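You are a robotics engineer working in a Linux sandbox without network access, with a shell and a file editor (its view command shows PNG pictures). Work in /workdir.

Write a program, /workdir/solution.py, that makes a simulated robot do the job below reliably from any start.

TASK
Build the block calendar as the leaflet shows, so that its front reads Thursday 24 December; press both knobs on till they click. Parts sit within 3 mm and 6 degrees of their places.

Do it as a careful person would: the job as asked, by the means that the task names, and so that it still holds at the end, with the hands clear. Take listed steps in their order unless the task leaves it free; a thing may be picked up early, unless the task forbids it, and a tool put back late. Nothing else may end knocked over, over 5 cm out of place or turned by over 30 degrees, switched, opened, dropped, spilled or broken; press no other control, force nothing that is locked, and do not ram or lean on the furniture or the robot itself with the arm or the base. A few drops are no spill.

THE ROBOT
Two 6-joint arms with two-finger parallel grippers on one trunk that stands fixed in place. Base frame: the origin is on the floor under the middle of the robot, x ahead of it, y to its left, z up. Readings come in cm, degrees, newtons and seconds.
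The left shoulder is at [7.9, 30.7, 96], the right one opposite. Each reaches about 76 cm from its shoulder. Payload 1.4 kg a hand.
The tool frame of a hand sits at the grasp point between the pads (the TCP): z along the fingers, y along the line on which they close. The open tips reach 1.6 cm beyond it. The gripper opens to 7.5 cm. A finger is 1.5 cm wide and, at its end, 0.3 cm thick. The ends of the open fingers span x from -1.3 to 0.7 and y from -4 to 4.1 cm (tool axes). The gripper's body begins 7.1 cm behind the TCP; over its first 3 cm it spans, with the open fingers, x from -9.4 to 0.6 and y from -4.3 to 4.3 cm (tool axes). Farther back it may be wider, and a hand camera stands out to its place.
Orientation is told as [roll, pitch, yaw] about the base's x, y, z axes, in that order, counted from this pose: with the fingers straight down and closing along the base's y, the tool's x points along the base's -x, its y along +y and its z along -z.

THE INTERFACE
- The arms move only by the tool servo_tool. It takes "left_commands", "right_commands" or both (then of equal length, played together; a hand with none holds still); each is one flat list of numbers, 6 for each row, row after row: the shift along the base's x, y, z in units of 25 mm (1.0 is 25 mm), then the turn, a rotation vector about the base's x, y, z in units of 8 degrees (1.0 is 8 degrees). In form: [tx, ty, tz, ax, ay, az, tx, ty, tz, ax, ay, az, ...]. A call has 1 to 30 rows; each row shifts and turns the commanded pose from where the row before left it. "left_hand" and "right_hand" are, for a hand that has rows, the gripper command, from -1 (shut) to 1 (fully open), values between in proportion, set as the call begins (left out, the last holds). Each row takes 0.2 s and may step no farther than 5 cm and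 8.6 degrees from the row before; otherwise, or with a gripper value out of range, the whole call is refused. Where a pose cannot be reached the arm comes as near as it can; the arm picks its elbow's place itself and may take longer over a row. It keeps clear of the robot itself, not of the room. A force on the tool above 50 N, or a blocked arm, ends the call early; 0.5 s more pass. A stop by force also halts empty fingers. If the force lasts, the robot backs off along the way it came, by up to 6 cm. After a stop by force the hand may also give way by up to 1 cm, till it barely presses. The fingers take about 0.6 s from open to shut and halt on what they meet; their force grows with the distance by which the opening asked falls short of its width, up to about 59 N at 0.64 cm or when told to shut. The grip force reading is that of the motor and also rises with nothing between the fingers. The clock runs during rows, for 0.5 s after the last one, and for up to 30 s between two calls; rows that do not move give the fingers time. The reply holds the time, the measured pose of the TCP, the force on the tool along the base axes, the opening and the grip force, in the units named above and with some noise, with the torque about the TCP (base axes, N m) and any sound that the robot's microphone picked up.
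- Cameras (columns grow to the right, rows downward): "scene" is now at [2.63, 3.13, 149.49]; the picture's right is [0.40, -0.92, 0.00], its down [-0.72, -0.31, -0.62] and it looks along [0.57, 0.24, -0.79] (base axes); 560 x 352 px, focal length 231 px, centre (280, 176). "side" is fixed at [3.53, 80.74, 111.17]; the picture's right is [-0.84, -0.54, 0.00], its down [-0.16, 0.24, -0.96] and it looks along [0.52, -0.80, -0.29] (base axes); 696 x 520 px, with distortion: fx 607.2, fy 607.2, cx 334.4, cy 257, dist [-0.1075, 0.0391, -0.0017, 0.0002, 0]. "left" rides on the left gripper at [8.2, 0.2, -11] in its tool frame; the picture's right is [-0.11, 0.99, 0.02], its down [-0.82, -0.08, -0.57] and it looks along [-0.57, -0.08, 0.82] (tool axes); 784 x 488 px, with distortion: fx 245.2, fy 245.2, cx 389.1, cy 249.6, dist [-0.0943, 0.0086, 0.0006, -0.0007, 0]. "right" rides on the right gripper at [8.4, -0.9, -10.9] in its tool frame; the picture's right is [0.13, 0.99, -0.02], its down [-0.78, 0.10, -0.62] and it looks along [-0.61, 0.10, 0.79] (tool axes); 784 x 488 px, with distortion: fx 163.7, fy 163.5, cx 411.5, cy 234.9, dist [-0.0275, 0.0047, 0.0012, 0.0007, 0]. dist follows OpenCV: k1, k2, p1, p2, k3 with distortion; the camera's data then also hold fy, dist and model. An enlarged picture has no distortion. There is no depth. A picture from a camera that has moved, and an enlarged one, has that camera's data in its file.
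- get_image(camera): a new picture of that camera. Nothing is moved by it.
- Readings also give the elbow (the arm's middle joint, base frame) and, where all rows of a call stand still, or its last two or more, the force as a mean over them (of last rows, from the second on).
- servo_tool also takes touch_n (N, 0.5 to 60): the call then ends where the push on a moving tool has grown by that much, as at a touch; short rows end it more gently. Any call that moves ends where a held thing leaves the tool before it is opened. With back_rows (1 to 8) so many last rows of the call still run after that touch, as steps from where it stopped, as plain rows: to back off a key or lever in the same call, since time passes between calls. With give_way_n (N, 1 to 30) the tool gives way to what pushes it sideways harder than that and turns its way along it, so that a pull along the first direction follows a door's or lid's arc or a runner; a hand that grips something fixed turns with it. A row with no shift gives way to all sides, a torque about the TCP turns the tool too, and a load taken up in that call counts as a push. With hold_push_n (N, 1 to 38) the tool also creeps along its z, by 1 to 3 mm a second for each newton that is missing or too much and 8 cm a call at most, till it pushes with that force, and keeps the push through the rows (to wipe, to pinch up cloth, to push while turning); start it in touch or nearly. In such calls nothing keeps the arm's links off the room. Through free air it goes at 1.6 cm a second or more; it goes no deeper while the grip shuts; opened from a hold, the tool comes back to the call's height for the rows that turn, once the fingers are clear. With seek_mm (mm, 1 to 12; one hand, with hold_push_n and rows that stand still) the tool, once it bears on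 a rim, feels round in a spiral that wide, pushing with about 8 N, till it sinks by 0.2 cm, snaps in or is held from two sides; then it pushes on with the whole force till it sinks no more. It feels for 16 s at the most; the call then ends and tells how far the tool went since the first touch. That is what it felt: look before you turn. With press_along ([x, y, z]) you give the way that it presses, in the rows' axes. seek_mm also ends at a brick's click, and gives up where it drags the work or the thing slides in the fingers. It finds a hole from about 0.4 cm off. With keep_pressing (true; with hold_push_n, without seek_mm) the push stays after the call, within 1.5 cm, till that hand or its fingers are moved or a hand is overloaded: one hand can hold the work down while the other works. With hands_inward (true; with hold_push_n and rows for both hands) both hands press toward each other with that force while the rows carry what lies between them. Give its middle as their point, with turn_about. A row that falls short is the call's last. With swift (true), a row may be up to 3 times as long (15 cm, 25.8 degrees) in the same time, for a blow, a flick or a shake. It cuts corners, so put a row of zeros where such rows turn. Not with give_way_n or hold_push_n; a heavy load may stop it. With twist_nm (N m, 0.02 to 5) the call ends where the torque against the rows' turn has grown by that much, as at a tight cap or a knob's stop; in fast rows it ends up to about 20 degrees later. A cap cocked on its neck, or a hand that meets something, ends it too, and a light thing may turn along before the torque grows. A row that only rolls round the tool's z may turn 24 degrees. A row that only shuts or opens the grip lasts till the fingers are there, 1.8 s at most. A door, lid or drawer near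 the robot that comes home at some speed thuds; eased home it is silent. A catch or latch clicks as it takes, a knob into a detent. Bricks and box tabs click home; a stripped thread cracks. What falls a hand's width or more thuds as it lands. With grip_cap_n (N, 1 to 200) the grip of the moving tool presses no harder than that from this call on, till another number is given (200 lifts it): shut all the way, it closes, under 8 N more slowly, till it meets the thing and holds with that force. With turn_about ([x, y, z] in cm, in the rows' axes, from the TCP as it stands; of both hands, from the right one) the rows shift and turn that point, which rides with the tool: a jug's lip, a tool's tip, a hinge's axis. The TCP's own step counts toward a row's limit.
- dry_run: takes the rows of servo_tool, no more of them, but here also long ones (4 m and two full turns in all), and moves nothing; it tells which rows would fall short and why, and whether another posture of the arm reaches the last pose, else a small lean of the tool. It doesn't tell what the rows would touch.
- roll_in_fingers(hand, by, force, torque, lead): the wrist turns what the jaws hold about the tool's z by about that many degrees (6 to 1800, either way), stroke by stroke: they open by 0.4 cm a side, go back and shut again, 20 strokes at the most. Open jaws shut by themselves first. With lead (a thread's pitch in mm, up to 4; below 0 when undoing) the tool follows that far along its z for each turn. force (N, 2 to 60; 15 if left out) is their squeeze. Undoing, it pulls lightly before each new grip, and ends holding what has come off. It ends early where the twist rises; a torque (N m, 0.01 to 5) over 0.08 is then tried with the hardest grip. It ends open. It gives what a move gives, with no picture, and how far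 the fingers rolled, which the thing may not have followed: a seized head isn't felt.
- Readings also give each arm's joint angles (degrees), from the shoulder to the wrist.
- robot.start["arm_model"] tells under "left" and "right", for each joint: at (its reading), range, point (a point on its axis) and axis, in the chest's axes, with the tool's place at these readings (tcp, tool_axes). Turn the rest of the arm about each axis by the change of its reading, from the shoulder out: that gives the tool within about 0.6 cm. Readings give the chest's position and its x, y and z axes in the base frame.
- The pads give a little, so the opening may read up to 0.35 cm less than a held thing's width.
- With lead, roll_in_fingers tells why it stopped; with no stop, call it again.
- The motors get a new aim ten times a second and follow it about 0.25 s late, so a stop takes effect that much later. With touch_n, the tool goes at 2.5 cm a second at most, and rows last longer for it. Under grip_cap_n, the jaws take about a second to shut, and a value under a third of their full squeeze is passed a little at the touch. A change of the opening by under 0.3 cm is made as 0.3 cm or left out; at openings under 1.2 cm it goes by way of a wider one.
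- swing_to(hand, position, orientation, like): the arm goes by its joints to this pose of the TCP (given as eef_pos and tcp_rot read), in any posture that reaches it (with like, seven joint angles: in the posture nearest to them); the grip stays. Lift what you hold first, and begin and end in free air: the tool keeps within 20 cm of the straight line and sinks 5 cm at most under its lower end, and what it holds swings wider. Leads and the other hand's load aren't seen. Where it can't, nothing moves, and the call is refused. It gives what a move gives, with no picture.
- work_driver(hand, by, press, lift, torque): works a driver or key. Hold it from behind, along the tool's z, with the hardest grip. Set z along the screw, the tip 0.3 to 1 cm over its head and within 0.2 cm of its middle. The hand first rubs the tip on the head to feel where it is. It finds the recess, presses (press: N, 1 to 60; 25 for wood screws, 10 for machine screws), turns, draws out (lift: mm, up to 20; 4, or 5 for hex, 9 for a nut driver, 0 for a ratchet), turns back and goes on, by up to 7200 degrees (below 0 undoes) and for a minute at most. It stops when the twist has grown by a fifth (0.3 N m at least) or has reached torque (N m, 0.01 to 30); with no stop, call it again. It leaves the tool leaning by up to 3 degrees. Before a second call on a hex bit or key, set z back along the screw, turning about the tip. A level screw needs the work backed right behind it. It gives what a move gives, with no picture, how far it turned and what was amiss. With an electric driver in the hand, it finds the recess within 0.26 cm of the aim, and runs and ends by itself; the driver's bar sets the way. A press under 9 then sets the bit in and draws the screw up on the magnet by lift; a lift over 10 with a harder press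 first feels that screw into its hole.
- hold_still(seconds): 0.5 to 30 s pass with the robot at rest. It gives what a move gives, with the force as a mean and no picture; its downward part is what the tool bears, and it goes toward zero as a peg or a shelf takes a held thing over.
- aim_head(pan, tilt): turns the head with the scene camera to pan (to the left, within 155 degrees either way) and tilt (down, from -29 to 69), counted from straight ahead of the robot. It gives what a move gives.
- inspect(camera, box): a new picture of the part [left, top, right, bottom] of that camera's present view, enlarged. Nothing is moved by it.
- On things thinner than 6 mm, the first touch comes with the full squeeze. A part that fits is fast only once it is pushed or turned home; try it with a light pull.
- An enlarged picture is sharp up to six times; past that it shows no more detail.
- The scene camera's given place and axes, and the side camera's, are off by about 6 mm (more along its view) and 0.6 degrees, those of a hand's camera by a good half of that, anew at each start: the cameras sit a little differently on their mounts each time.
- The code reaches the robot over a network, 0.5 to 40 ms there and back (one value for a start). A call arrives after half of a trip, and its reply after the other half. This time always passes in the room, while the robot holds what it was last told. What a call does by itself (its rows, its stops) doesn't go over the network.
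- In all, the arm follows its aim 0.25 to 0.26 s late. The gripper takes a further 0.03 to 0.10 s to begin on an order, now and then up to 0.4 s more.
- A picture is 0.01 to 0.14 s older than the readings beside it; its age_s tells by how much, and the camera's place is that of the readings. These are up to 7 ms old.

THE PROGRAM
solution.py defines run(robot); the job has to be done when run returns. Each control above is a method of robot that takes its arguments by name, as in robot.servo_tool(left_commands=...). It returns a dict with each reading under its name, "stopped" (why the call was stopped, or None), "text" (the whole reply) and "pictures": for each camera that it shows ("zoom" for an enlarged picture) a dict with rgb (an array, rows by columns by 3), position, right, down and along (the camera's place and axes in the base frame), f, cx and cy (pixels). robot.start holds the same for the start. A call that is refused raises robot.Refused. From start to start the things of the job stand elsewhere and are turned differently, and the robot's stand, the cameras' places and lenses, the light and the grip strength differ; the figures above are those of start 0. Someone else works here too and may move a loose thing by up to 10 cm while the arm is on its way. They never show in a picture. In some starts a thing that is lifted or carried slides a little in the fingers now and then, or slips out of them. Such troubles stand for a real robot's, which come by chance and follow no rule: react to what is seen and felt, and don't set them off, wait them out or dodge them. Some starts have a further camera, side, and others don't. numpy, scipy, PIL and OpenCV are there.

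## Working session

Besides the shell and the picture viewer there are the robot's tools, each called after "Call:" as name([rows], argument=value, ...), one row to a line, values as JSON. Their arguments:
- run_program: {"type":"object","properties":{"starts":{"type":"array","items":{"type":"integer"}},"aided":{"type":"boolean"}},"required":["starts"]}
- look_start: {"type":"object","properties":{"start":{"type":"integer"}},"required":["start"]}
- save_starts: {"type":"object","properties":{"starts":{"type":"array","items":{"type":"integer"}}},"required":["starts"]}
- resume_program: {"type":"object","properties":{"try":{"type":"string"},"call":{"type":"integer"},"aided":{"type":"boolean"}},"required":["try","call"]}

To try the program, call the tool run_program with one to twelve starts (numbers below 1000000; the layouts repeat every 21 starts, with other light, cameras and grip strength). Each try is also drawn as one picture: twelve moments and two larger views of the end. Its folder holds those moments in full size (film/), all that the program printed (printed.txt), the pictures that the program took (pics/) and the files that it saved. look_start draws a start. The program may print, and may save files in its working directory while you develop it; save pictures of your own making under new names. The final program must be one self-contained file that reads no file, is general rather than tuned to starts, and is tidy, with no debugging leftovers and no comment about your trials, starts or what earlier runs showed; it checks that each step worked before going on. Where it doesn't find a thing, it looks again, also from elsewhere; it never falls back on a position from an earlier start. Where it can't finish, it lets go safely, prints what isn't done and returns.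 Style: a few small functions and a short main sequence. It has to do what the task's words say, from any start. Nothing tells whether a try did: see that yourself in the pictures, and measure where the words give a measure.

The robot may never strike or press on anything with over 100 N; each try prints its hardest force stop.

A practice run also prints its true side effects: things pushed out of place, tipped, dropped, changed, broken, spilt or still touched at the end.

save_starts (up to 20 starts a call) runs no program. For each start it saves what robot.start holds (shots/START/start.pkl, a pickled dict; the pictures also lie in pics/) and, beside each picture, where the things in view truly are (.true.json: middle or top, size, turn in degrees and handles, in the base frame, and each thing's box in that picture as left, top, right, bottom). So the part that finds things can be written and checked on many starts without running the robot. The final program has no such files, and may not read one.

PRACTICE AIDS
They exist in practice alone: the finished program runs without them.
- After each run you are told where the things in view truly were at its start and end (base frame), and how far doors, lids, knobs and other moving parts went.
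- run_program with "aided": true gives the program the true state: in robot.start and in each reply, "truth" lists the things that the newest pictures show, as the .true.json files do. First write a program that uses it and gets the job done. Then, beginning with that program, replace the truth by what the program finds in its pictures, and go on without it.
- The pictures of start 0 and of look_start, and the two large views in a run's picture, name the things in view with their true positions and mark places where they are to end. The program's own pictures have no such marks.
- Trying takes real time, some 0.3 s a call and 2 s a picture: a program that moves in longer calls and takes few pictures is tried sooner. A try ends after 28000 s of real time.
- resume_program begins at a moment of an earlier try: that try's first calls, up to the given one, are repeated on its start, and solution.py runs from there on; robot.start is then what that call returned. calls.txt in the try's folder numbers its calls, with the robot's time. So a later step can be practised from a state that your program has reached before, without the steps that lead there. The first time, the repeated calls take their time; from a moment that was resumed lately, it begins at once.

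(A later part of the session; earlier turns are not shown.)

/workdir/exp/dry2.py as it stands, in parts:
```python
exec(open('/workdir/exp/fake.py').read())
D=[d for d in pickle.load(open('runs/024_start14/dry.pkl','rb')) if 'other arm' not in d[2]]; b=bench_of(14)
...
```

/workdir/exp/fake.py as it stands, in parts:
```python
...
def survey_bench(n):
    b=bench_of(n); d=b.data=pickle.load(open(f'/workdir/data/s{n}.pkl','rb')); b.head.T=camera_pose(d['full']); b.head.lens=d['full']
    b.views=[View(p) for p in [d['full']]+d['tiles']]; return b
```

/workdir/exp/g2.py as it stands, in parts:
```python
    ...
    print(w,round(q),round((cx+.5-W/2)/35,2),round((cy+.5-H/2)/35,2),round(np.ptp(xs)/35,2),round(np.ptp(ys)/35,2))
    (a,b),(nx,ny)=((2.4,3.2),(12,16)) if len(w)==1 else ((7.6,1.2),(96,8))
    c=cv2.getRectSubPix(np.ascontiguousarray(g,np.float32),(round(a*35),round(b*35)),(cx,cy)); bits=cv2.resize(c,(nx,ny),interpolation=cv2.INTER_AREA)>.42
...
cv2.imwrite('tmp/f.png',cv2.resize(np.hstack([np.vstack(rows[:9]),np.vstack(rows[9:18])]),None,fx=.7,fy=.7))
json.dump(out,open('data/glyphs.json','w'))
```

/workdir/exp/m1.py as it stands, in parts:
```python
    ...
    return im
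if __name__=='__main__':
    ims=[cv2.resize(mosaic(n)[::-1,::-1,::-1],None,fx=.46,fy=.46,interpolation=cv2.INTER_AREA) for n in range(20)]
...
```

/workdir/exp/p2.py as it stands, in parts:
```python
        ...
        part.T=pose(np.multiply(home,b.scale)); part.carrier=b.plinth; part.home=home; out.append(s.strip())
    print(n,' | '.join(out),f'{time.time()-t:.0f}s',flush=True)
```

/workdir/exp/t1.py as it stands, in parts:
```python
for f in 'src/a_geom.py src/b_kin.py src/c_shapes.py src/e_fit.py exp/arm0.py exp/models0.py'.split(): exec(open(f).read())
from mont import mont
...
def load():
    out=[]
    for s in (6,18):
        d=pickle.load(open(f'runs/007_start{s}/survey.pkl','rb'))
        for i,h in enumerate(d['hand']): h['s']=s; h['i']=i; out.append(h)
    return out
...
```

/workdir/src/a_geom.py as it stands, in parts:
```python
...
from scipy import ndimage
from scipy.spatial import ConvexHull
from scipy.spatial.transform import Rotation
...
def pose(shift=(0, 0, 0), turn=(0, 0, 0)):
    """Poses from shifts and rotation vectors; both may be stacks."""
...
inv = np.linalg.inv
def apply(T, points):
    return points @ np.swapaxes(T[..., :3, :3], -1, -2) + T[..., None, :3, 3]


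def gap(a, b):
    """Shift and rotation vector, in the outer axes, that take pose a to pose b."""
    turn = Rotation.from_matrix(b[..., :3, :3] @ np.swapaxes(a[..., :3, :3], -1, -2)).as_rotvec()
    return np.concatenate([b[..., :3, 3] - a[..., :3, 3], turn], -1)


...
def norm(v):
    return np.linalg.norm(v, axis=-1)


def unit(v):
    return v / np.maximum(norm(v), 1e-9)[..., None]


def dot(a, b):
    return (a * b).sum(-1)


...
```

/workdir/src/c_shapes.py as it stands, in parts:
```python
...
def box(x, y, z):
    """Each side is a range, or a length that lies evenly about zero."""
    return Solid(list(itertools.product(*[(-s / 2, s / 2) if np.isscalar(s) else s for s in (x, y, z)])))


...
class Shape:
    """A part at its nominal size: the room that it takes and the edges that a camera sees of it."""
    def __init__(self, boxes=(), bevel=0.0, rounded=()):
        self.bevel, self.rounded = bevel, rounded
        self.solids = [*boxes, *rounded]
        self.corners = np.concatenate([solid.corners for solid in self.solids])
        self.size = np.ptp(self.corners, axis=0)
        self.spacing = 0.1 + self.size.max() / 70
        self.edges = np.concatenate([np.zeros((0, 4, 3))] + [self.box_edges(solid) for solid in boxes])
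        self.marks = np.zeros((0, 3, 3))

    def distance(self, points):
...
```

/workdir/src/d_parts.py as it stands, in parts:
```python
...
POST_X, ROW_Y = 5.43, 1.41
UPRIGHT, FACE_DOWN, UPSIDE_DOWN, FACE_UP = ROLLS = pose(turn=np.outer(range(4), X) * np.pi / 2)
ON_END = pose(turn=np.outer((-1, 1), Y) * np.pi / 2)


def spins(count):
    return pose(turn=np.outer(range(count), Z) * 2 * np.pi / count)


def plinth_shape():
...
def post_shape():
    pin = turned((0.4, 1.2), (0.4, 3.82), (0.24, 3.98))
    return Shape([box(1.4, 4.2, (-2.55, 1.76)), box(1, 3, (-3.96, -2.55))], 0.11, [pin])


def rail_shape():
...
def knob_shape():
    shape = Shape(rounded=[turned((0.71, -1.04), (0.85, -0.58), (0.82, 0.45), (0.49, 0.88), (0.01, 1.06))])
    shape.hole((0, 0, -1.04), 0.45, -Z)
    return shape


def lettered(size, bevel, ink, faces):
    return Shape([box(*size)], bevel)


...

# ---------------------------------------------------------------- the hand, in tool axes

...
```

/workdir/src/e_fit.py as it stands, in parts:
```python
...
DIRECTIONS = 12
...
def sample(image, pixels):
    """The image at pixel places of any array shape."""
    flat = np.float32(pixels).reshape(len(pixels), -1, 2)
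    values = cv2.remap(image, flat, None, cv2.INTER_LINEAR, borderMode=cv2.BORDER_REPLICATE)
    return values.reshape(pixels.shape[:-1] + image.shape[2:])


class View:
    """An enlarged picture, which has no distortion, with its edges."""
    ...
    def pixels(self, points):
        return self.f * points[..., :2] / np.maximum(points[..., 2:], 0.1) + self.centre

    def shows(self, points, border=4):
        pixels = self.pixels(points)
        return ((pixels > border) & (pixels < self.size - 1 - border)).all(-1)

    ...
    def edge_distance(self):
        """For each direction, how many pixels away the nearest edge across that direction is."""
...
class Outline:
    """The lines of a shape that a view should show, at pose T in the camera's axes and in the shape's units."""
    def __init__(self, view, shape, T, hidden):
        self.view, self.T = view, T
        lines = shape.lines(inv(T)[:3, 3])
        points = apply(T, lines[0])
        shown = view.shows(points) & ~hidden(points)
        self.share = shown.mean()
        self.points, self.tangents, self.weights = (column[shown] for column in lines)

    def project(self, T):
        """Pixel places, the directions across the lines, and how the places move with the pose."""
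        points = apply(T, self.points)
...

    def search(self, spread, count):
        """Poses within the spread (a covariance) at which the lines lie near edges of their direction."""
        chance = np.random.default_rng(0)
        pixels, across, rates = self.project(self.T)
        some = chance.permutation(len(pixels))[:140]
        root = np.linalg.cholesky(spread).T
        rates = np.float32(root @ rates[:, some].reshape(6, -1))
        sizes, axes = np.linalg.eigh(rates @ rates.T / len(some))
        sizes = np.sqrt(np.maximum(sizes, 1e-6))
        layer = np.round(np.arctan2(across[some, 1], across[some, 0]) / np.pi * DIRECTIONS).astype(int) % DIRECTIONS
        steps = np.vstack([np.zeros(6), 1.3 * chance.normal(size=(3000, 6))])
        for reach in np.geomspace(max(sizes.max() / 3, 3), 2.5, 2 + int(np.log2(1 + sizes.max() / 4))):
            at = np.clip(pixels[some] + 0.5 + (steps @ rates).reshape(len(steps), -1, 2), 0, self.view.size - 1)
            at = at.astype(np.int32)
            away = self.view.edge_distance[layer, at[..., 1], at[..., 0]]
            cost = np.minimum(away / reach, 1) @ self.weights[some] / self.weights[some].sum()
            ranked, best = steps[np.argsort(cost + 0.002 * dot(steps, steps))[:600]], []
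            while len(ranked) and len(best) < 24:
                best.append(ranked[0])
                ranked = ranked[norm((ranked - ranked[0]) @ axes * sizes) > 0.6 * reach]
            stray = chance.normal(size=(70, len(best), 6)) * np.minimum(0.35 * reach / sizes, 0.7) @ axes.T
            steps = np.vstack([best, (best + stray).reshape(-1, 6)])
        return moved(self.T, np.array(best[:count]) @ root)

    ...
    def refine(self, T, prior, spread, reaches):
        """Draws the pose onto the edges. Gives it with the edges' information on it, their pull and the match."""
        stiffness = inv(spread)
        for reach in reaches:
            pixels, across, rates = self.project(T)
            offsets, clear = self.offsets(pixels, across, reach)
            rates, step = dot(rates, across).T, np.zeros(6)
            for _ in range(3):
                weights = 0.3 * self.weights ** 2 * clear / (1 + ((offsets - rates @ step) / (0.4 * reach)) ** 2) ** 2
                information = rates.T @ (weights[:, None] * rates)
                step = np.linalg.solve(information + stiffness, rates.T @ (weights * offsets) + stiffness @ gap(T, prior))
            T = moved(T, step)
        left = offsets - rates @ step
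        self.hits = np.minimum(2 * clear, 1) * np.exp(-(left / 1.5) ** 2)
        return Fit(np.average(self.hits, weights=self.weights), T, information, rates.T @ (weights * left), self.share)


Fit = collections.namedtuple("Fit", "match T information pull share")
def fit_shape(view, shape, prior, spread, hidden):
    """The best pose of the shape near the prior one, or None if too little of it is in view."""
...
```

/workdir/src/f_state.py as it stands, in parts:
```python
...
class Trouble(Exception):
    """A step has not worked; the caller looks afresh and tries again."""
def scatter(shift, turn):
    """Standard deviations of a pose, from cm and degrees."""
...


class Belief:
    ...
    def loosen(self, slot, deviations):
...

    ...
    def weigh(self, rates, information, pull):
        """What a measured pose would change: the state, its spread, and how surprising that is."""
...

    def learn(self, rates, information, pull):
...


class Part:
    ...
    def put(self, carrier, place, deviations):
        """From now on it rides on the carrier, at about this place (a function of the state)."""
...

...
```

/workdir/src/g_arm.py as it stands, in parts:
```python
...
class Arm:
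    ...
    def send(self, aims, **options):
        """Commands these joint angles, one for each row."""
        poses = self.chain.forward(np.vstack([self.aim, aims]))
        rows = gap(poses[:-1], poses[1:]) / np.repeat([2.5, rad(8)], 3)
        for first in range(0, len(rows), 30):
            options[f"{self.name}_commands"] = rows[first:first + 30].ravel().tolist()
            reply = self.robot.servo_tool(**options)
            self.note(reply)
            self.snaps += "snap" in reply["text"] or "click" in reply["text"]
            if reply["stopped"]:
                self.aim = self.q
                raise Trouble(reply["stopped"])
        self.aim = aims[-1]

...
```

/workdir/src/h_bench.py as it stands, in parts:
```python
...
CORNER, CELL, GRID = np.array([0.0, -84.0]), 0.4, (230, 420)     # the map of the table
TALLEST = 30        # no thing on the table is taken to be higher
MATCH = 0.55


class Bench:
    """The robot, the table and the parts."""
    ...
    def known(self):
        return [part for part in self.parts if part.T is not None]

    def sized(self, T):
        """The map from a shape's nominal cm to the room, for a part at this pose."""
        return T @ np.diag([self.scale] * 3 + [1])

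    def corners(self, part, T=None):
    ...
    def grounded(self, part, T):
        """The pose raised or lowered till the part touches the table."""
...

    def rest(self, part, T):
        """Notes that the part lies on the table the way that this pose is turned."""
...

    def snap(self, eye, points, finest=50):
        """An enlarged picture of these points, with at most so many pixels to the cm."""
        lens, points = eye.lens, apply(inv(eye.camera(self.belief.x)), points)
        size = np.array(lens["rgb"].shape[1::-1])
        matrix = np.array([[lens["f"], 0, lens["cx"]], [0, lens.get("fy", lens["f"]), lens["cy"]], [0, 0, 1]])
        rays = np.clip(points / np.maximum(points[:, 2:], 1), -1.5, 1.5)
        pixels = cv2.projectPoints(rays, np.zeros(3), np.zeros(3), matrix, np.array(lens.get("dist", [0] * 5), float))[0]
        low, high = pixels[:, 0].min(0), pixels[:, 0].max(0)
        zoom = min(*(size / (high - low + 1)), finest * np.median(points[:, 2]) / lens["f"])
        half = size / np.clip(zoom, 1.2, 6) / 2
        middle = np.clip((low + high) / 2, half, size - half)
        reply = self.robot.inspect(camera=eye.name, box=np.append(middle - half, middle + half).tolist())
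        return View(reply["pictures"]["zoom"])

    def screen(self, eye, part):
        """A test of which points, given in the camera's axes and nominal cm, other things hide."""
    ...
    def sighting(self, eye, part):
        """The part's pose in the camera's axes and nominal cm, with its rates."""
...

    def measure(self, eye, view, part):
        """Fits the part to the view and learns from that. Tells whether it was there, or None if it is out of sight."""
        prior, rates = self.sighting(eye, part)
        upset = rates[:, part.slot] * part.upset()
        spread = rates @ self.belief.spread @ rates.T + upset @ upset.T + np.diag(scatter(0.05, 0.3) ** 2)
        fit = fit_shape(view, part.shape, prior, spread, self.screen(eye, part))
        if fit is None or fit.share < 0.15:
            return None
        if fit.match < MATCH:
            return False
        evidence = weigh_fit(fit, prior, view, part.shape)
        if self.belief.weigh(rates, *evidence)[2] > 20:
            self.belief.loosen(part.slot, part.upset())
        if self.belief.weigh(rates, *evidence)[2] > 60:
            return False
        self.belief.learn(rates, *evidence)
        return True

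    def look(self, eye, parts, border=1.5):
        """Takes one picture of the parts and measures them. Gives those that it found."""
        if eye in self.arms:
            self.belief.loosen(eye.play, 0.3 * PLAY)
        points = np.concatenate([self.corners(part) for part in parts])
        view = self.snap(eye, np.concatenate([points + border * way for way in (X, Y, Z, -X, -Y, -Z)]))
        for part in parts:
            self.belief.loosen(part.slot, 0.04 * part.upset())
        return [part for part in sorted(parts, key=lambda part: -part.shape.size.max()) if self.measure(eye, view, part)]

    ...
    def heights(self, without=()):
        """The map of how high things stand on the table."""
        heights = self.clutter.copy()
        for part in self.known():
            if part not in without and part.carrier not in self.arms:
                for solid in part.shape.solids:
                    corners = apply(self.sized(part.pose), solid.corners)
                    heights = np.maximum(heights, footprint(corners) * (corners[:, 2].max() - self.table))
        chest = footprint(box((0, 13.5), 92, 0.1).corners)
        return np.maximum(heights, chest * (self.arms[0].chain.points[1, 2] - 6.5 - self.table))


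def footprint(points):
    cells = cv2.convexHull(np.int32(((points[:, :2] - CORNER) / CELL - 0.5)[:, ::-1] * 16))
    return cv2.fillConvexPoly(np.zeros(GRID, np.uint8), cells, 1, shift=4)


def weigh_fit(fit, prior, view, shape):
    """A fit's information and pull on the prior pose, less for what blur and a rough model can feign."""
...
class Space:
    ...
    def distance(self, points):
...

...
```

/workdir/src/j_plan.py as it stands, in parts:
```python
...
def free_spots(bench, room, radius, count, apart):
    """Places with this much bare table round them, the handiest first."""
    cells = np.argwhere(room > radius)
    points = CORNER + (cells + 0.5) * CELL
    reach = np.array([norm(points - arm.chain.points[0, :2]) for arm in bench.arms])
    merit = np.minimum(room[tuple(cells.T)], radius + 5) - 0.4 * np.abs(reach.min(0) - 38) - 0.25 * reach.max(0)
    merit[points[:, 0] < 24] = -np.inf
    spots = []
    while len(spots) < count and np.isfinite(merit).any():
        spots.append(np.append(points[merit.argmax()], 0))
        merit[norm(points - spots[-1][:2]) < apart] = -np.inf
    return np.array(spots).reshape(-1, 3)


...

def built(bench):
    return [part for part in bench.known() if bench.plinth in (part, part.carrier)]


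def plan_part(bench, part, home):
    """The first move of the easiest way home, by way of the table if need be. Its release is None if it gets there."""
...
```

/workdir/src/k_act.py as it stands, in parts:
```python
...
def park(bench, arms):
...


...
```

```bash
cd /workdir && sed -i 's/((2.4,3.2),(12,16))/((3.2,3.2),(16,16))/' exp/g2.py && python3 exp/g2.py >/dev/null && cat > exp/put_glyphs.py <<'E'
import json,re
g=json.load(open('data/glyphs.json')); t='GLYPHS = {\n'
for w,h in g.items():
    if len(w)==1: t+=f'    "{w}": "{h}",\n'
    else: t+=f'    "{w}":\n        "{h[:96]}"\n        "{h[96:]}",\n'
s=open('src/d_parts.py').read()
s=re.sub(r'GLYPHS = \{.*?\n\}',lambda m:t+'}',s,flags=re.S)
open('src/d_parts.py','w').write(s)
E
python3 - <<'E'
def edit(f,*pairs):
    s=open(f).read()
    for a,b in pairs:
        assert a in s,(f,a); s=s.replace(a,b)
    open(f,'w').write(s)
open('ed.py','w').write('''def edit(f,*pairs):
    s=open(f).read()
    for a,b in pairs:
        assert a in s,(f,a); s=s.replace(a,b)
    open(f,'w').write(s)
def swap(f,start,end,new):
    """replace from start up to (not including) end; end None = to the end of file"""
    s=open(f).read(); a=s.index(start); b=len(s) if end is None else s.index(end,a+1)
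    open(f,'w').write(s[:a]+new+s[b:])
''')
from ed import *
edit('src/a_geom.py',("import ConvexHull","import ConvexHull, KDTree"))
edit('src/c_shapes.py',("        self.marks = np.zeros((0, 3, 3))\n","        self.marks, self.lettering = np.zeros((0, 3, 3)), None\n"))
swap('src/d_parts.py','def lettered','# ---------------------------------------------------------------- the hand','''# The print on the faces as bitmaps: 16 rows of 16 for a figure, 8 rows of 96 for a word.
GLYPHS = {
}
FACES = np.array([(X, Z), (X, Y), (-X, Z), (X, -Y), (Y, Z), (-Y, Z)])       # the right and the up of each face's print

Lettering = collections.namedtuple("Lettering", "points normals turns inks")


def lettered(size, ink, words):
    """A block with light (1) or dark (-1) print on its front, top, back, bottom, right and left."""
    shape, words = Shape([box(*size)], 0.105), words.split()
    rows, columns, height, width = (16, 16, 3.2, 3.2) if words[0].isdigit() else (8, 96, 1.2, 7.6)
    v, u = np.meshgrid(height * (0.5 - (np.arange(rows) + 0.5) / rows),
                       width * ((np.arange(columns) + 0.5) / columns - 0.5), indexing="ij")
    normals = np.cross(FACES[:len(words), 0], FACES[:len(words), 1])
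    points = np.stack([u, v], -1) @ FACES[:len(words), None] + normals[:, None, None] * size / 2
    bits = np.unpackbits(np.frombuffer(bytes.fromhex("".join(GLYPHS[word] for word in words)), np.uint8))
    turns = (np.concatenate([ROLLS, ON_END])[:, None] @ pose()).reshape(-1, 4, 4)
    turns = np.array([T for T in (spins(4)[:, None] @ SIDES).reshape(-1, 4, 4) if np.allclose(abs(T[:3, :3]) @ size, size)])
    inks = ink * np.float32(bits)[KDTree(points.reshape(-1, 3)).query(apply(inv(turns)[:, None, None], points))[1]]
    shape.lettering = Lettering(points, normals, turns, ndimage.gaussian_filter(inks, (0, 0, 0.6, 0.8)))
    return shape


@dataclasses.dataclass
class Kind:
    name: str
    shape: Shape
    colour: tuple               # how much redder, bluer and brighter than the table it is, as logarithms
    grips: list                 # the line on which the fingers close, the point between them, the width there
    depth: float                # how far beyond the TCP that point is held
    rests: np.ndarray           # how it may be put on the table
    homes: tuple = ()           # its places on the plinth
    entry: float = 0.0          # how far above its place it meets the parts that guide it
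    symmetry: int = 1           # how many turns about z look the same
    leans: tuple = ()           # turns out of a rest (axis times degrees) from which it drops back into it
    home_lean: float = 0.0      # a forward lean at its place that keeps the rear finger off the cubes


def kit():
    """The kinds of parts in the leaflet's order."""
    middle = np.zeros(3)
    cube = dict(grips=[(axis, middle, 4.2) for axis in (Y, X, Z)], depth=2.1, rests=SIDES,
                leans=[degrees * axis for axis in (X, Y) for degrees in (15, 27)])
    bar = dict(grips=[(axis, x * X, 2.0) for axis in (Y, Z) for x in (0, -2.8, 2.8)], depth=1.85, rests=ROLLS,
               leans=[28 * X], entry=0.3)
    return [
        Kind("plinth", plinth_shape(), (0.27, -0.17, -0.66), [(Y, (x, ROW_Y, 0.6), 5.3) for x in (0, -3, 3)], 1.0,
             ROLLS[:1]),
        Kind("post", post_shape(), (0.2, -0.31, -0.22), [(Y, 0.6 * Z, 4.2), (X, 0.6 * Z, 1.4)], 1.0,
             np.array([UPRIGHT, *ON_END]), [(-POST_X, ROW_Y, 3.84), (POST_X, ROW_Y, 3.84)], entry=1.4, symmetry=2),
        Kind("red cube", lettered((4.2, 4.2, 4.2), 1, "2 0 7 1 8 6"), (0.75, 0.06, -0.6),
             homes=[(-2.17, ROW_Y, 3.1)], entry=0.3, **cube),
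        Kind("green cube", lettered((4.2, 4.2, 4.2), 1, "4 3 1 0 2 5"), (-0.35, -0.16, -0.62),
             homes=[(2.17, ROW_Y, 3.1)], entry=4.2, **cube),
        Kind("weekday bar", lettered((8.44, 2, 2), -1, "THURSDAY FRIDAY SATURDAY SUNDAY"), (0, 0, -0.1),
             homes=[(0, -2.72, 0.2)], home_lean=12, **bar),
        Kind("rail", rail_shape(), (0.3, -0.15, -0.63), [(Y, (x, 0, 0.08), 4.2) for x in (0, -5, 5)], 1.25, ROLLS,
             [(0, ROW_Y, 6.32)], entry=2.2, symmetry=2),
        Kind("knob", knob_shape(), (0.83, 0.12, -0.6), [(Y, middle, 1.67), (Z, middle, 2.1)], 1.2,
             np.array([UPRIGHT, *ON_END, FACE_UP, FACE_DOWN]), [(-POST_X, ROW_Y, 7.83), (POST_X, ROW_Y, 7.83)],
             entry=1.0, symmetry=24, leans=[8 * Y, 15 * Y]),
        Kind("month bar", lettered((8.44, 2, 2), 1, "DECEMBER SEPTEMBER OCTOBER NOVEMBER"), (-0.2, 0.3, -0.6),
             homes=[(0, ROW_Y, 7.79)], **bar),
    ]


''')
edit('src/d_parts.py',("    turns = (np.concatenate([ROLLS, ON_END])[:, None] @ pose()).reshape(-1, 4, 4)\n",""),
 ("ON_END = pose(turn=np.outer((-1, 1), Y) * np.pi / 2)\n","ON_END = pose(turn=np.outer((-1, 1), Y) * np.pi / 2)\nSIDES = np.concatenate([ROLLS, ON_END])\n"))
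edit('src/e_fit.py',("for column in lines)\n","for column in lines)\n        self.votes = self.weights / np.sqrt((np.abs(self.tangents @ self.tangents.T) > 0.9) @ self.weights + 5)\n"),
 ("@ self.weights[some] / self.weights[some].sum()","@ self.votes[some] / self.votes[some].sum()"),
 ("""        self.hits = np.minimum(2 * clear, 1) * np.exp(-(left / 1.5) ** 2)
        return Fit(np.average(self.hits, weights=self.weights)""","""        hits = np.minimum(2 * clear, 1) * np.exp(-(left / 1.5) ** 2)
        return Fit(np.average(hits, weights=self.votes)"""))
open('src/e_fit.py','a').write('''def read_print(view, lettering, T, hidden):
    """How well the faces in view agree with the print, for each turn that leaves the block's outline as it is."""
    scores = np.zeros(len(lettering.turns))
    for points, normal, inks in zip(lettering.points, lettering.normals, np.swapaxes(lettering.inks, 0, 1)):
        facing = dot(unit(inv(T)[:3, 3] - points.mean((0, 1))), normal)
        if facing > 0.2:
            points = apply(T, points)
            shown = view.shows(points) & ~hidden(points.reshape(-1, 3)).reshape(points.shape[:2])
            if shown.mean() > 0.3:
                seen = ndimage.gaussian_filter(np.log(sample(view.smooth, view.pixels(points)).min(-1) + 30), (0.6, 0.8))
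                agreement = np.corrcoef(seen[shown], inks[:, shown] + 1e-6 * seen[shown])[0, 1:]
                scores += shown.mean() * min(2 * facing, 1) * np.nan_to_num(agreement)
    return scores
''')
edit('src/h_bench.py',("box((0, 13.5), 92, 0.1)","box((0, 15.8), 92, 0.1)"),
 ("""        return [part for part in self.parts if part.T is not None]
""","""        return [part for part in self.parts if part.T is not None
                and (part.carrier is not self.plinth or self.plinth.T is not None)]

    def built(self):
        return [part for part in self.known() if self.plinth in (part, part.carrier)]
"""))
swap('src/h_bench.py','    def measure','    def look(','''    def fit(self, eye, view, part):
        """The part's best pose in the view near where it is thought to be, or None if it is out of sight."""
        prior, rates = self.sighting(eye, part)
        upset = rates[:, part.slot] * part.upset()
        spread = rates @ self.belief.spread @ rates.T + upset @ upset.T + np.diag(scatter(0.05, 0.3) ** 2)
        fit = fit_shape(view, part.shape, prior, spread, self.screen(eye, part))
        return fit if fit and fit.share > 0.15 else None

    def measure(self, eye, view, part):
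        """Learns from the view where the part is and which faces it shows. Tells whether it was there."""
        fit, (prior, rates) = self.fit(eye, view, part), self.sighting(eye, part)
        if fit is None or fit.match < MATCH:
            return False
        evidence = weigh_fit(fit, prior, view, part.shape)
        if self.belief.weigh(rates, *evidence)[2] > 20:
            self.belief.loosen(part.slot, part.upset())
        if self.belief.weigh(rates, *evidence)[2] > 60:
            return False
        self.belief.learn(rates, *evidence)
        if part.shape.lettering:
            scores = read_print(view, part.shape.lettering, fit.T, self.screen(eye, part))
            if scores.max() > max(scores[0] + 0.2, 0.45):
                part.T = part.T @ part.shape.lettering.turns[scores.argmax()]
        return True

''')
for f in ('src/j_plan.py','src/k_act.py','exp/aided.py'):
    s=open(f).read()
    s=s.replace("""def built(bench):
    return [part for part in bench.known() if bench.plinth in (part, part.carrier)]


""","").replace("built(bench)","bench.built()"); open(f,'w').write(s)
edit('src/g_arm.py',("""            if reply["stopped"]:
                self.aim = self.q
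                raise Trouble(reply["stopped"])""","""            if reply["stopped"] or "out of reach" in reply["text"]:
                self.aim = self.q
                raise Trouble(reply["stopped"] or f"the {self.name} arm does not reach")"""))
E
python3 exp/put_glyphs.py; cat exp/m2.py exp/m3.py exp/survey0.py; python3 -c "
import pickle
d=pickle.load(open('data/s3.pkl','rb')); print(d['full'].keys(), [(p['f'],p['cx'],p['cy'],p['rgb'].shape) for p in d['tiles']], len(d['close']), d['close'][0][0], d['close'][0][1]['f'])"
```

```text
exec(open('exp/fake.py').read())
ims=[]; S=collections.defaultdict(list)
for n in range(20):
    b=survey_bench(n); t=time.time()
    for part in b.known():
        v=max(b.views[1:],key=lambda v:-norm(v.pixels(apply(inv(b.head.T),part.pose[None,:3,3]))[0]/v.size-.5)); b.measure(b.head,v,part)
    col,ed=top_view(b,b.views[1:]); bare=bare_table(col,ed)
    top=cv2.fillConvexPoly(np.zeros(GRID,np.uint8),cv2.convexHull(np.argwhere(bare)[:,::-1].astype(np.int32)),1)>0
    map_clutter(b,bare,top); grey=np.median(col[::2,::2][bare],0); print(round(1000*float(np.median(ed[150:330,270:570])),1),end=' ')
    for part in b.known():
        m=ndimage.binary_erosion(silhouette(b,apply(b.sized(part.pose),part.shape.solids[0].corners))); c=col[::2,::2][m]
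        S[part.kind.name].append([*np.median(tint(c)-tint(grey),0),np.log(np.percentile(c.max(1),70)/np.median(col[::2,::2][bare].max(1)))])
    c=np.median(col[::2,::2][bare],0); S['table'].append([*(tint(c)-tint(grey)),np.log(c.max()/grey.max())])
    im=col[::2,::2,::-1]*np.where(bare,1,.6)[...,None]; im[b.clutter>0]=.4*im[b.clutter>0]+.6*cv2.applyColorMap(np.uint8(b.clutter*8),cv2.COLORMAP_JET)[b.clutter>0]
    ims.append(np.uint8(im[:30:-1,-15:15:-1]))
print(time.time()-t)
for k,v in S.items(): print(k,np.mean(v,0),np.min(v,0),np.max(v,0))
cv2.imwrite('tmp/a.png',np.vstack([np.hstack(ims[k:k+4]) for k in range(0,20,4)]))
exec(open('exp/fake.py').read())
rows=[]
for n in (4,8,12,13,14,11):
    b=survey_bench(n); col,ed=top_view(b,b.views[1:]); mid=np.s_[150:330, 270:570]
    t=tint(cv2.GaussianBlur(col,(0,0),2)); t=t-np.median(t[mid],(0,1))
    a=np.clip(128+1200*np.dstack([t[...,1],0*t[...,0],t[...,0]]),0,255); e=np.clip(ed/np.median(ed[mid])*50,0,255)
    rows.append(cv2.resize(np.uint8(np.hstack([a[:60:-1,-60:20:-1],np.dstack([e]*3)[:60:-1,-60:20:-1]])),None,fx=.5,fy=.5,interpolation=cv2.INTER_AREA))
cv2.imwrite('tmp/a.png',np.hstack([np.vstack(rows[:3]),np.vstack(rows[3:])]))
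def run(robot):
    arms=[Arm(robot,s) for s in('left','right')]
    for a in arms:
        a.park(); assert np.abs(gap(a.read,a.chain.forward(a.q))).max()<.2
    r=robot.aim_head(pan=0,tilt=58)
    r=robot.get_image(camera='scene'); full=r['pictures']['scene']
    out={'start':{k:v for k,v in robot.start.items() if k!='pictures'},'full':full,'truth':r['truth'],'tiles':[],'close':[],'side':[]}
    for y in (40,5,-30):
        for x in (66,36):
            out['tiles'].append(zoom(robot,'scene',full,[x,y,74],720/full['f'])['pictures']['zoom'])
    for t in r['truth']:
        if t['name'].split()[-1] in('plinth','cube','bar','post','rail','knob'):
            out['close'].append((t,zoom(robot,'scene',full,t['centre'],6)['pictures']['zoom']))
    pickle.dump(out,open('survey.pkl','wb'))
dict_keys(['position', 'right', 'down', 'along', 'f', 'cx', 'cy', 'age_s', 'rgb']) [(719.8, 576.8, 280.8, (352, 560, 3)), (719.8, 635.2, 75.5, (352, 560, 3)), (719.4, 317.0, 280.6, (352, 560, 3)), (719.8, 324.4, 75.2, (352, 560, 3)), (719.8, 57.2, 280.5, (352, 560, 3)), (719.9, 13.4, 75.2, (352, 560, 3))] 9 {'name': 'calendar plinth', 'centre': [49.6, 18.3, 75.2], 'size': [13.3, 7.7, 2.5], 'yaw': 126.0, 'tilt': 0, 'foot_top_z': [73.9, 76.4]} 1721.7
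```

```bash
cd /workdir && cat > src/i_survey.py <<'E'
# ---------------------------------------------------------------- mapping the table and finding the parts

class TopView:
    """The table's plane as the scene camera shows it, on the cells of the map."""

    def __init__(self, bench):
        self.bench, self.eye = bench, bench.head.camera(bench.belief.x)[:3, 3]
        image, middle = self.mosaic(), np.s_[150:330, 270:570]
        usual = np.median(image[middle], (0, 1))
        colours = (image - usual)[..., :3] @ np.float32([(1, 0, 0), (-1, -1, 1), (0, 1, 0)])
        like = (norm(cv2.medianBlur(colours, 5)[..., :2]) < 0.06) & (colours[..., 2] > -0.9)
        even = like & (image[..., 3] < 0.002 + 2.2 * usual[3])
        labels = ndimage.label(ndimage.binary_opening(even, np.ones((5, 5))))[0]
        table = labels == 1 + np.bincount(labels[middle].ravel())[1:].argmax()
        self.colours, self.bare = colours[::2, ::2], ndimage.binary_dilation(table, np.ones((3, 3)), 2, like)[::2, ::2]
        self.top = footprint(place_of(np.argwhere(self.bare))) > 0

    def mosaic(self):
        """The logarithms of the colours and the strength of the edges, two pixels to a cell."""
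        bench, image = self.bench, np.zeros((2 * GRID[0], 2 * GRID[1], 4), np.float32)
        corners = np.float32([(100, 200), (100, 600), (400, 200), (400, 600)])
        points = np.insert(place_of((corners - 0.5) / 2), 2, bench.table, 1)
        for x, y in itertools.product((66, 35), (-54, 54, -18, 18)):
            view = bench.snap(bench.head, box(34, 34, 1).corners + (x, y, bench.table), 8)
            logs = np.log(view.smooth + 8)
            edges = np.hypot(*np.gradient(logs - cv2.GaussianBlur(logs, (0, 0), 1.5), axis=(0, 1))).mean(-1)
            pixels = view.pixels(apply(inv(bench.head.camera(bench.belief.x)), points))
            warp = cv2.getPerspectiveTransform(np.float32(pixels), corners[:, ::-1].copy())
            cv2.warpPerspective(np.dstack([logs, cv2.GaussianBlur(edges, (0, 0), 0.8)]), warp, image.shape[1::-1],
                                image, borderMode=cv2.BORDER_TRANSPARENT)
        return image

    def strange(self, margin):
        """The cells that show neither the bare table nor a known part."""
        hidden = np.zeros(GRID, np.uint8)
        for part in self.bench.known():
            for solid in part.shape.solids:
                rays = apply(self.bench.sized(part.pose), solid.corners) - self.eye
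                hidden |= footprint(self.eye + rays * (self.bench.table - self.eye[2]) / rays[:, 2:])
        return self.top & ~self.bare & ~ndimage.binary_dilation(hidden, iterations=margin)

    def candidates(self, kind, count=6):
        """Places where a patch of about the kind's colour and size shows, the likeliest first."""
        size = kind.shape.size
        like = self.strange(1) * np.exp(-norm((self.colours - kind.colour) / (0.2 + abs(kind.colour[0]) / 3, 0.45, 0.8)) ** 2)
        merit = cv2.GaussianBlur(like, (0, 0), size.max() / 4 / CELL)
        merit *= cv2.blur(np.float32(self.top & ~self.strange(1)), (int((size.max() + 8) / CELL),) * 2) ** 2
        cells = np.argwhere((merit == ndimage.maximum_filter(merit, 7)) & (merit > 0.02))
        points = np.insert(place_of(cells[np.argsort(-merit[tuple(cells.T)])[:count]]), 2, self.bench.table, 1)
        return points + (self.eye - points) * size[2] / 2 / (self.eye[2] - self.bench.table)

    def clutter(self):
        """How high other things can be: as high as a column can rise with no bare table showing behind it."""
        standing, heights = ndimage.binary_opening(self.strange(3), np.ones((3, 3))), np.zeros(GRID)
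        foot = tuple(((self.eye[:2] - CORNER) / CELL)[::-1])
        for height in range(1, TALLEST):
            heights[standing] = height
            warp = cv2.getRotationMatrix2D(foot, 0, 1 - height / (self.eye[2] - self.bench.table))
            standing &= cv2.warpAffine(np.uint8(self.bare), warp, GRID[::-1]) == 0
        behind_shoulders = sum(footprint(box((0, 22), (side * 54, side * 84), 1).corners) for side in (-1, 1))
        return np.maximum(heights, TALLEST * behind_shoulders)


def lying_poses(bench, part, point):
    """The poses, unlike in their outlines, in which the part can lie on the table at this point."""
    poses = bench.grounded(part, pose(point) @ (spins(24) @ SIDES[:, None]).reshape(-1, 4, 4))
    unlike = {frozenset(map(tuple, (bench.corners(part, T) + 0.001).round(1))): T for T in poses[::-1]}
    return list(unlike.values())


def likeliest(bench, eye, view, shape, poses, shifts, count=5):
    """Of all the poses with all the shifts, those at which the shape's lines lie nearest to the view's edges."""
    camera, ranking = inv(eye.camera(bench.belief.x)), []
    for T in poses:
        seen = camera @ T
        seen[:3, 3] /= bench.scale
        outline = Outline(view, shape, seen, lambda points: np.zeros(len(points), bool))
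        if outline.share > 0.5:
            points = apply(seen, outline.points[outline.few]) + (shifts @ camera[:3, :3].T / bench.scale)[:, None]
            costs = outline.misfit(view.pixels(points), (0.2 + shape.size.max() / 30) * view.f / seen[2, 3])
            ranking.append((costs.min(), pose(shifts[costs.argmin()]) @ T))
    return [T for _, T in sorted(ranking, key=lambda entry: entry[0])[:count]]


def recognise(bench, eye, part, point, reach=3.0):
    """Looks for the part on the table near the point, lying in any way. Tells whether it is there."""
    view = bench.snap(eye, point + box(*[part.shape.size.max() + 2 * reach] * 2, 4).corners)
    shifts = np.array(list(itertools.product(*[np.arange(-reach, reach + 0.1, 0.25)] * 2, [0])))
    best, best_match = None, SURE_MATCH
    for T in likeliest(bench, eye, view, part.shape, lying_poses(bench, part, point), shifts):
        bench.suppose(eye, part, T)
        fit = bench.fit(eye, view, part)
        if fit and fit.share > 0.4 and fit.match > best_match:
            best, best_match = T, fit.match
    if best is not None:
        bench.suppose(eye, part, best)
    if best is None or bench.overlaps(part) or not bench.measure(eye, view, part):
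        part.T = None
    return part.T is not None


def survey(bench):
    """Checks the known parts from above, looks for the missing ones and maps the other things."""
    park(bench, bench.arms)
    if bench.built() and not bench.look(bench.head, bench.built()):
        bench.plinth.T = None
    for part in bench.known():
        if part not in bench.built() and not bench.look(bench.head, [part]):
            part.T = None
    top = TopView(bench)
    for part in sorted(bench.parts, key=lambda part: -part.shape.size.prod()):
        if part.T is None:
            any(recognise(bench, bench.head, part, point) for point in top.candidates(part.kind))
    bench.clutter = top.clutter()
    bench.bare = top.top & (bench.clutter == 0)
    return top
E
python3 - <<'E'
from ed import *
edit('src/e_fit.py',("""        self.votes = self.weights / np.sqrt((np.abs(self.tangents @ self.tangents.T) > 0.9) @ self.weights + 5)
""","""        self.votes = self.weights / np.sqrt((np.abs(self.tangents @ self.tangents.T) > 0.9) @ self.weights + 5)
        self.few = np.random.default_rng(0).permutation(len(self.points))[:140]
"""),
("""    def search(self, spread, count):""","""    def misfit(self, pixels, reach):
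        \"\"\"How far a few of the points, at these pixel places, are from edges of their direction (0 to 1).\"\"\"
        ends = self.view.pixels(apply(self.T, np.stack([self.points, self.points + 0.01 * self.tangents])[:, self.few]))
        layer = np.round(-np.arctan2(*(ends[1] - ends[0]).T) / np.pi * DIRECTIONS).astype(int) % DIRECTIONS
        at = np.clip(pixels + 0.5, 0, self.view.size - 1).astype(np.int32)
        away = self.view.edge_distance[layer, at[..., 1], at[..., 0]]
        return np.minimum(away / reach, 1) @ self.votes[self.few] / self.votes[self.few].sum()

    def search(self, spread, count):"""),
("""        pixels, across, rates = self.project(self.T)
        some = chance.permutation(len(pixels))[:140]
""","""        pixels, _, rates = self.project(self.T)
"""),
("rates[:, some].reshape","rates[:, self.few].reshape"),("/ len(some))","/ len(self.few))"),
("""        layer = np.round(np.arctan2(across[some, 1], across[some, 0]) / np.pi * DIRECTIONS).astype(int) % DIRECTIONS
""",""),
("""            at = np.clip(pixels[some] + 0.5 + (steps @ rates).reshape(len(steps), -1, 2), 0, self.view.size - 1)
            at = at.astype(np.int32)
            away = self.view.edge_distance[layer, at[..., 1], at[..., 0]]
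            cost = np.minimum(away / reach, 1) @ self.votes[some] / self.votes[some].sum()
""","""            cost = self.misfit(pixels[self.few] + (steps @ rates).reshape(len(steps), -1, 2), reach)
"""))
edit('src/h_bench.py',("MATCH = 0.55\n","MATCH = 0.55        # the share of its lines that must show for a part to count as seen again\nSURE_MATCH = 0.66   # and for it to count as found\n"),
("""    def snap(self""","""    def suppose(self, eye, part, T):
        \"\"\"Takes the part to lie on the table about where the eye would see this pose.\"\"\"
        seen = inv(eye.camera(self.belief.x)) @ T
        part.put(None, lambda x: eye.camera(x) @ seen, scatter(0.4, (10, 10, 8)))
        part.home = None
        self.belief.spread[part.slot, part.slot][:3, :3] += np.outer(*[T[:3, 3] - eye.camera(self.belief.x)[:3, 3]] * 2)
        self.rest(part, T)

    def overlaps(self, part):
        \"\"\"Whether the part's middle lies in another part.\"\"\"
        return any(other.shape.distance(apply(inv(self.sized(other.pose)), part.pose[None, :3, 3]))[0] < 0.2
                   for other in self.known() if other is not part and other.carrier is None)

    def snap(self"""),
("def footprint(","def place_of(cells):\n    return CORNER + (cells + 0.5) * CELL\n\n\ndef footprint("))
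edit('src/j_plan.py',("points = CORNER + (cells + 0.5) * CELL","points = place_of(cells)"))
E
cat > exp/s1.py <<'E'
exec(open('/workdir/exp/fake.py').read())
def offline(n):
    b=survey_bench(n); close=[View(p) for _,p in b.data['close']]; b.true=[p.T for p in b.parts]; b.tt=b.table,b.scale
    for p in b.parts: p.T=None
    b.belief.x[b.sizes]=74,.97
    def snap(eye,pts,finest=50):
        c=apply(inv(b.head.camera(b.belief.x)),pts.mean(0)[None])
        off=lambda v:np.abs(v.pixels(c)[0]/v.size-.5).max()
        v=min(close,key=off)
        return v if finest>10 and off(v)<.3 else min(b.views[1:],key=off)
    b.snap=snap; return b
if __name__=='__main__':
  ims=[]
  _rec=recognise; _fit=Bench.fit; M=[]
  def fit(s,*a):
    f=_fit(s,*a); M.append(f.match if f else 0); return f
  Bench.fit=fit
  def recognise(b,eye,part,point,reach=3.):
    M.clear(); r=_rec(b,eye,part,point,reach); L.append(f"{part.kind.name[:2]}{'' if r else '!'}{int(100*max(M,default=0))}"); return r
  for n in map(int,sys.argv[1:]) if sys.argv[1:] else range(20):
    b=offline(n); t=time.time(); L=[]; top=survey(b); bad=[]
    for p in b.parts:
        if p.T is None: bad.append(p.kind.name+' missing'); continue
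        ts=[T for T,o in zip(b.true,b.parts) if o.kind is p.kind and T is not None]
        T=min(ts,key=lambda T:norm(T[:3,3]-p.pose[:3,3])); g=min((gap(T@s,p.pose) for s in spins(p.kind.symmetry)),key=lambda g:norm(g[3:]))
        if norm(g[:2])>2.5 or (norm(g[3:])>.1 and p.kind.name!='knob') or (p.kind.name=='knob' and abs(p.pose[2,2])>.5): bad.append((p.kind.name,g[:2].round(1),np.degrees(g[3:]).round()))
    print(n,f'{time.time()-t:.0f}s',' '.join(L),'|',np.subtract((b.table,b.scale),b.tt),bad,flush=True)
    im=np.clip(200*np.exp(top.colours@np.float32([(0,0,1),(1,0,0),(1,1,1)])),0,255)*np.where(b.bare,1,.6)[...,None]; im[b.clutter>0]=.4*im[b.clutter>0]+.6*cv2.applyColorMap(np.uint8(b.clutter*8),cv2.COLORMAP_JET)[b.clutter>0]
    ims.append(np.uint8(im[:30:-1,-15:15:-1]))
    pickle.dump((b.clutter,b.bare,b.belief.x[b.sizes],[None if p.T is None else p.pose for p in b.parts]),open(f'data/m{n}.pkl','wb'))
  while len(ims)%4: ims.append(0*ims[0])
  cv2.imwrite('tmp/a.png',np.vstack([np.hstack(ims[k:k+4]) for k in range(0,len(ims),4)]))
E
rm -f tmp/*.png; python3 exp/s1.py
```

```text
0 5s pl87 ra90 re97 gr90 po91 po!63 po94 we89 mo73 kn93 kn84 | [-0.22 -0.  ] [('rail', array([ 0.2, -0.1]), array([  -3., -180.,    0.])), ('knob', array([ 0.1, -0.1]), array([ 41., -81.,   5.])), ('month bar', array([10.2, 20.9]), array([-89.,  25., -37.]))]
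1 8s pl69 ra71 re!28 re68 gr!57 gr!61 gr!51 gr!51 gr!56 gr!53 po!62 po70 po!63 po67 we76 mo79 kn72 kn!63 kn87 | [-0.7  -0.17] [('plinth', array([ 16.3, -14.2]), array([-70.,  57., -16.])), ('post', array([2.9, 0.2]), array([-50.,  75.,  -0.])), ('post', array([ 35.4, -18.7]), array([ 80., -46.,  37.])), ('red cube', array([ 0.7, -0.2]), array([95., -1., 58.])), 'green cube missing', ('weekday bar', array([ 12.7, -22.4]), array([ 61., -78., -72.])), ('rail', array([-16. ,  11.1]), array([-70.,  58.,  16.])), ('knob', array([ 2.1, -1.7]), array([  0.,   0., -15.])), ('knob', array([2.9, 9.8]), array([  0.,  -0., 101.])), ('month bar', array([1. , 0.1]), array([ 84.,  96., 127.]))]
2 6s pl!63 pl96 ra97 re!43 re92 gr94 po93 po88 we89 mo97 kn96 kn95 | [ 0.21 -0.02] [('rail', array([-0.1,  0.2]), array([-114.,  139.,   -0.]))]
3 5s pl!62 pl85 ra95 re96 gr93 po93 po93 we88 mo94 kn91 kn92 | [-0.18 -0.01] [('rail', array([-0.5, -0.2]), array([ 119., -135.,   -0.])), ('knob', array([ -0.9, -25.1]), array([ -0.,  -0., 142.]))]
4 4s pl86 ra97 re90 gr92 po93 po90 we83 mo94 kn96 kn90 | [-0.27  0.  ] [('rail', array([0.1, 0.5]), array([  73., -164.,    0.])), ('knob', array([0.5, 0.5]), array([-21., -88.,  -2.]))]
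5 5s pl92 ra98 re!20 re96 gr92 po88 po94 we89 mo97 kn95 kn93 | [-0.19 -0.01] [('rail', array([-0. ,  0.7]), array([ -25., -178.,    0.]))]
6 5s pl94 ra94 re97 gr93 po93 po94 we92 mo68 kn96 kn93 | [-0.11 -0.01] [('rail', array([-0.2,  0.1]), array([-127., -127.,   -0.])), ('month bar', array([-8.7, -7.8]), array([-126.,  -12., -127.]))]
7 5s pl!54 pl91 ra92 re93 gr94 po95 po87 we93 mo91 kn92 kn94 | [-0.3 -0. ] [('rail', array([-0.1,  0.9]), array([-170.,   59.,   -0.]))]
8 5s pl88 ra95 re!23 re!44 re99 gr97 po95 po92 we86 mo86 kn97 kn97 | [ 0.4  -0.02] [('rail', array([-1.8,  0.4]), array([177.,  35.,  -0.]))]
9 11s pl67 ra66 re68 gr!63 gr!57 gr!50 gr!56 gr!54 gr!62 po!64 po!61 po!60 po!58 po70 po!64 po!59 po!56 po!57 po69 we!64 we78 mo67 kn!64 kn71 kn!64 kn77 | [-1.9  -0.22] [('plinth', array([-1.2,  3.5]), array([ 69.,  70., -71.])), ('post', array([-13.5, -24.3]), array([-83., -39., -32.])), ('post', array([-11.6,  -3.4]), array([-168.,   64.,    0.])), ('red cube', array([1.2, 1.1]), array([104.,  26.,  96.])), 'green cube missing', ('weekday bar', array([  8.1, -34.1]), array([-69., -82.,  98.])), ('rail', array([-17.2,  34.4]), array([ 88.,  21., -18.])), ('knob', array([11.1, -0.6]), array([-0.,  0., 84.])), ('month bar', array([2. , 0.3]), array([ -31.,  123., -127.]))]
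10 5s pl89 ra96 re92 gr!53 gr86 po92 po91 we93 mo96 kn96 kn92 | [-0.43  0.02] [('rail', array([ 0.3, -1.4]), array([165.,  72.,  -0.]))]
11 5s pl69 ra74 re!22 re90 gr93 po80 po84 we87 mo!62 mo88 kn96 kn97 | [-0.2  -0.01] [('plinth', array([-12.9,   0.6]), array([-26.,  86.,   2.])), ('rail', array([16.4,  1.6]), array([  50., -173.,    0.])), ('month bar', array([1.2, 1.2]), array([ -72.,  105., -127.]))]
12 4s pl89 ra93 re95 gr93 po91 po92 we85 mo97 kn89 kn90 | [-0.4  -0.01] [('rail', array([-0.7, -0. ]), array([-149., -101.,   -0.]))]
13 6s pl72 ra69 re!55 re!56 re!62 re71 gr!65 gr!62 gr!50 gr!57 gr!56 gr!52 po67 po68 we81 mo83 kn75 kn70 | [-0.84 -0.22] [('plinth', array([ -2.7, -26.1]), array([69., 82., 96.])), ('post', array([3.2, 1.7]), array([-155.,  -92.,   -0.])), ('post', array([3.1, 2.4]), array([-161.,  -80.,    0.])), ('red cube', array([  4.3, -21.3]), array([ 86., -59.,  90.])), 'green cube missing', ('weekday bar', array([2.1, 1.6]), array([ 0., -0., -0.])), ('rail', array([ 5.9, 30.4]), array([-91.,  -9., -28.])), ('knob', array([3. , 0.7]), array([   0.,   -0., -116.])), ('month bar', array([4.7, 2.8]), array([ -40.,  121., -127.]))]
14 6s pl!62 pl94 ra96 re!27 re95 gr89 po91 po86 we94 mo99 kn96 kn92 | [-0.52  0.01] [('rail', array([0.4, 0.2]), array([-103., -148.,    0.]))]
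15 5s pl89 ra96 re!19 re!17 re95 gr90 po95 po86 we92 mo93 kn93 kn91 | [ 0.82 -0.02] [('rail', array([-0.7, -0.4]), array([118., 136.,   0.]))]
16 5s pl!56 pl94 ra93 re!30 re93 gr87 po92 po88 we91 mo92 kn90 kn96 | [ 0.79 -0.01] [('rail', array([-0.4,  0.4]), array([ -27., -178.,    0.]))]
17 5s pl93 ra98 re92 gr95 po92 po91 we91 mo95 kn93 kn97 | [ 0.97 -0.  ] [('rail', array([-0.8, -0.1]), array([-132., -122.,    0.]))]
18 5s pl!60 pl94 ra95 re90 gr92 po89 po89 we88 mo97 kn95 kn80 | [ 0.15 -0.01] [('rail', array([-0.1, -0.1]), array([  28., -178.,    0.]))]
19 4s pl89 ra95 re96 gr94 po92 po92 we96 mo69 kn96 kn97 | [ 0.12 -0.  ] [('rail', array([-0.3, -0.6]), array([  56., -171.,    0.])), ('month bar', array([-4.9, 57.4]), array([-100.,  -59., -113.]))]
```

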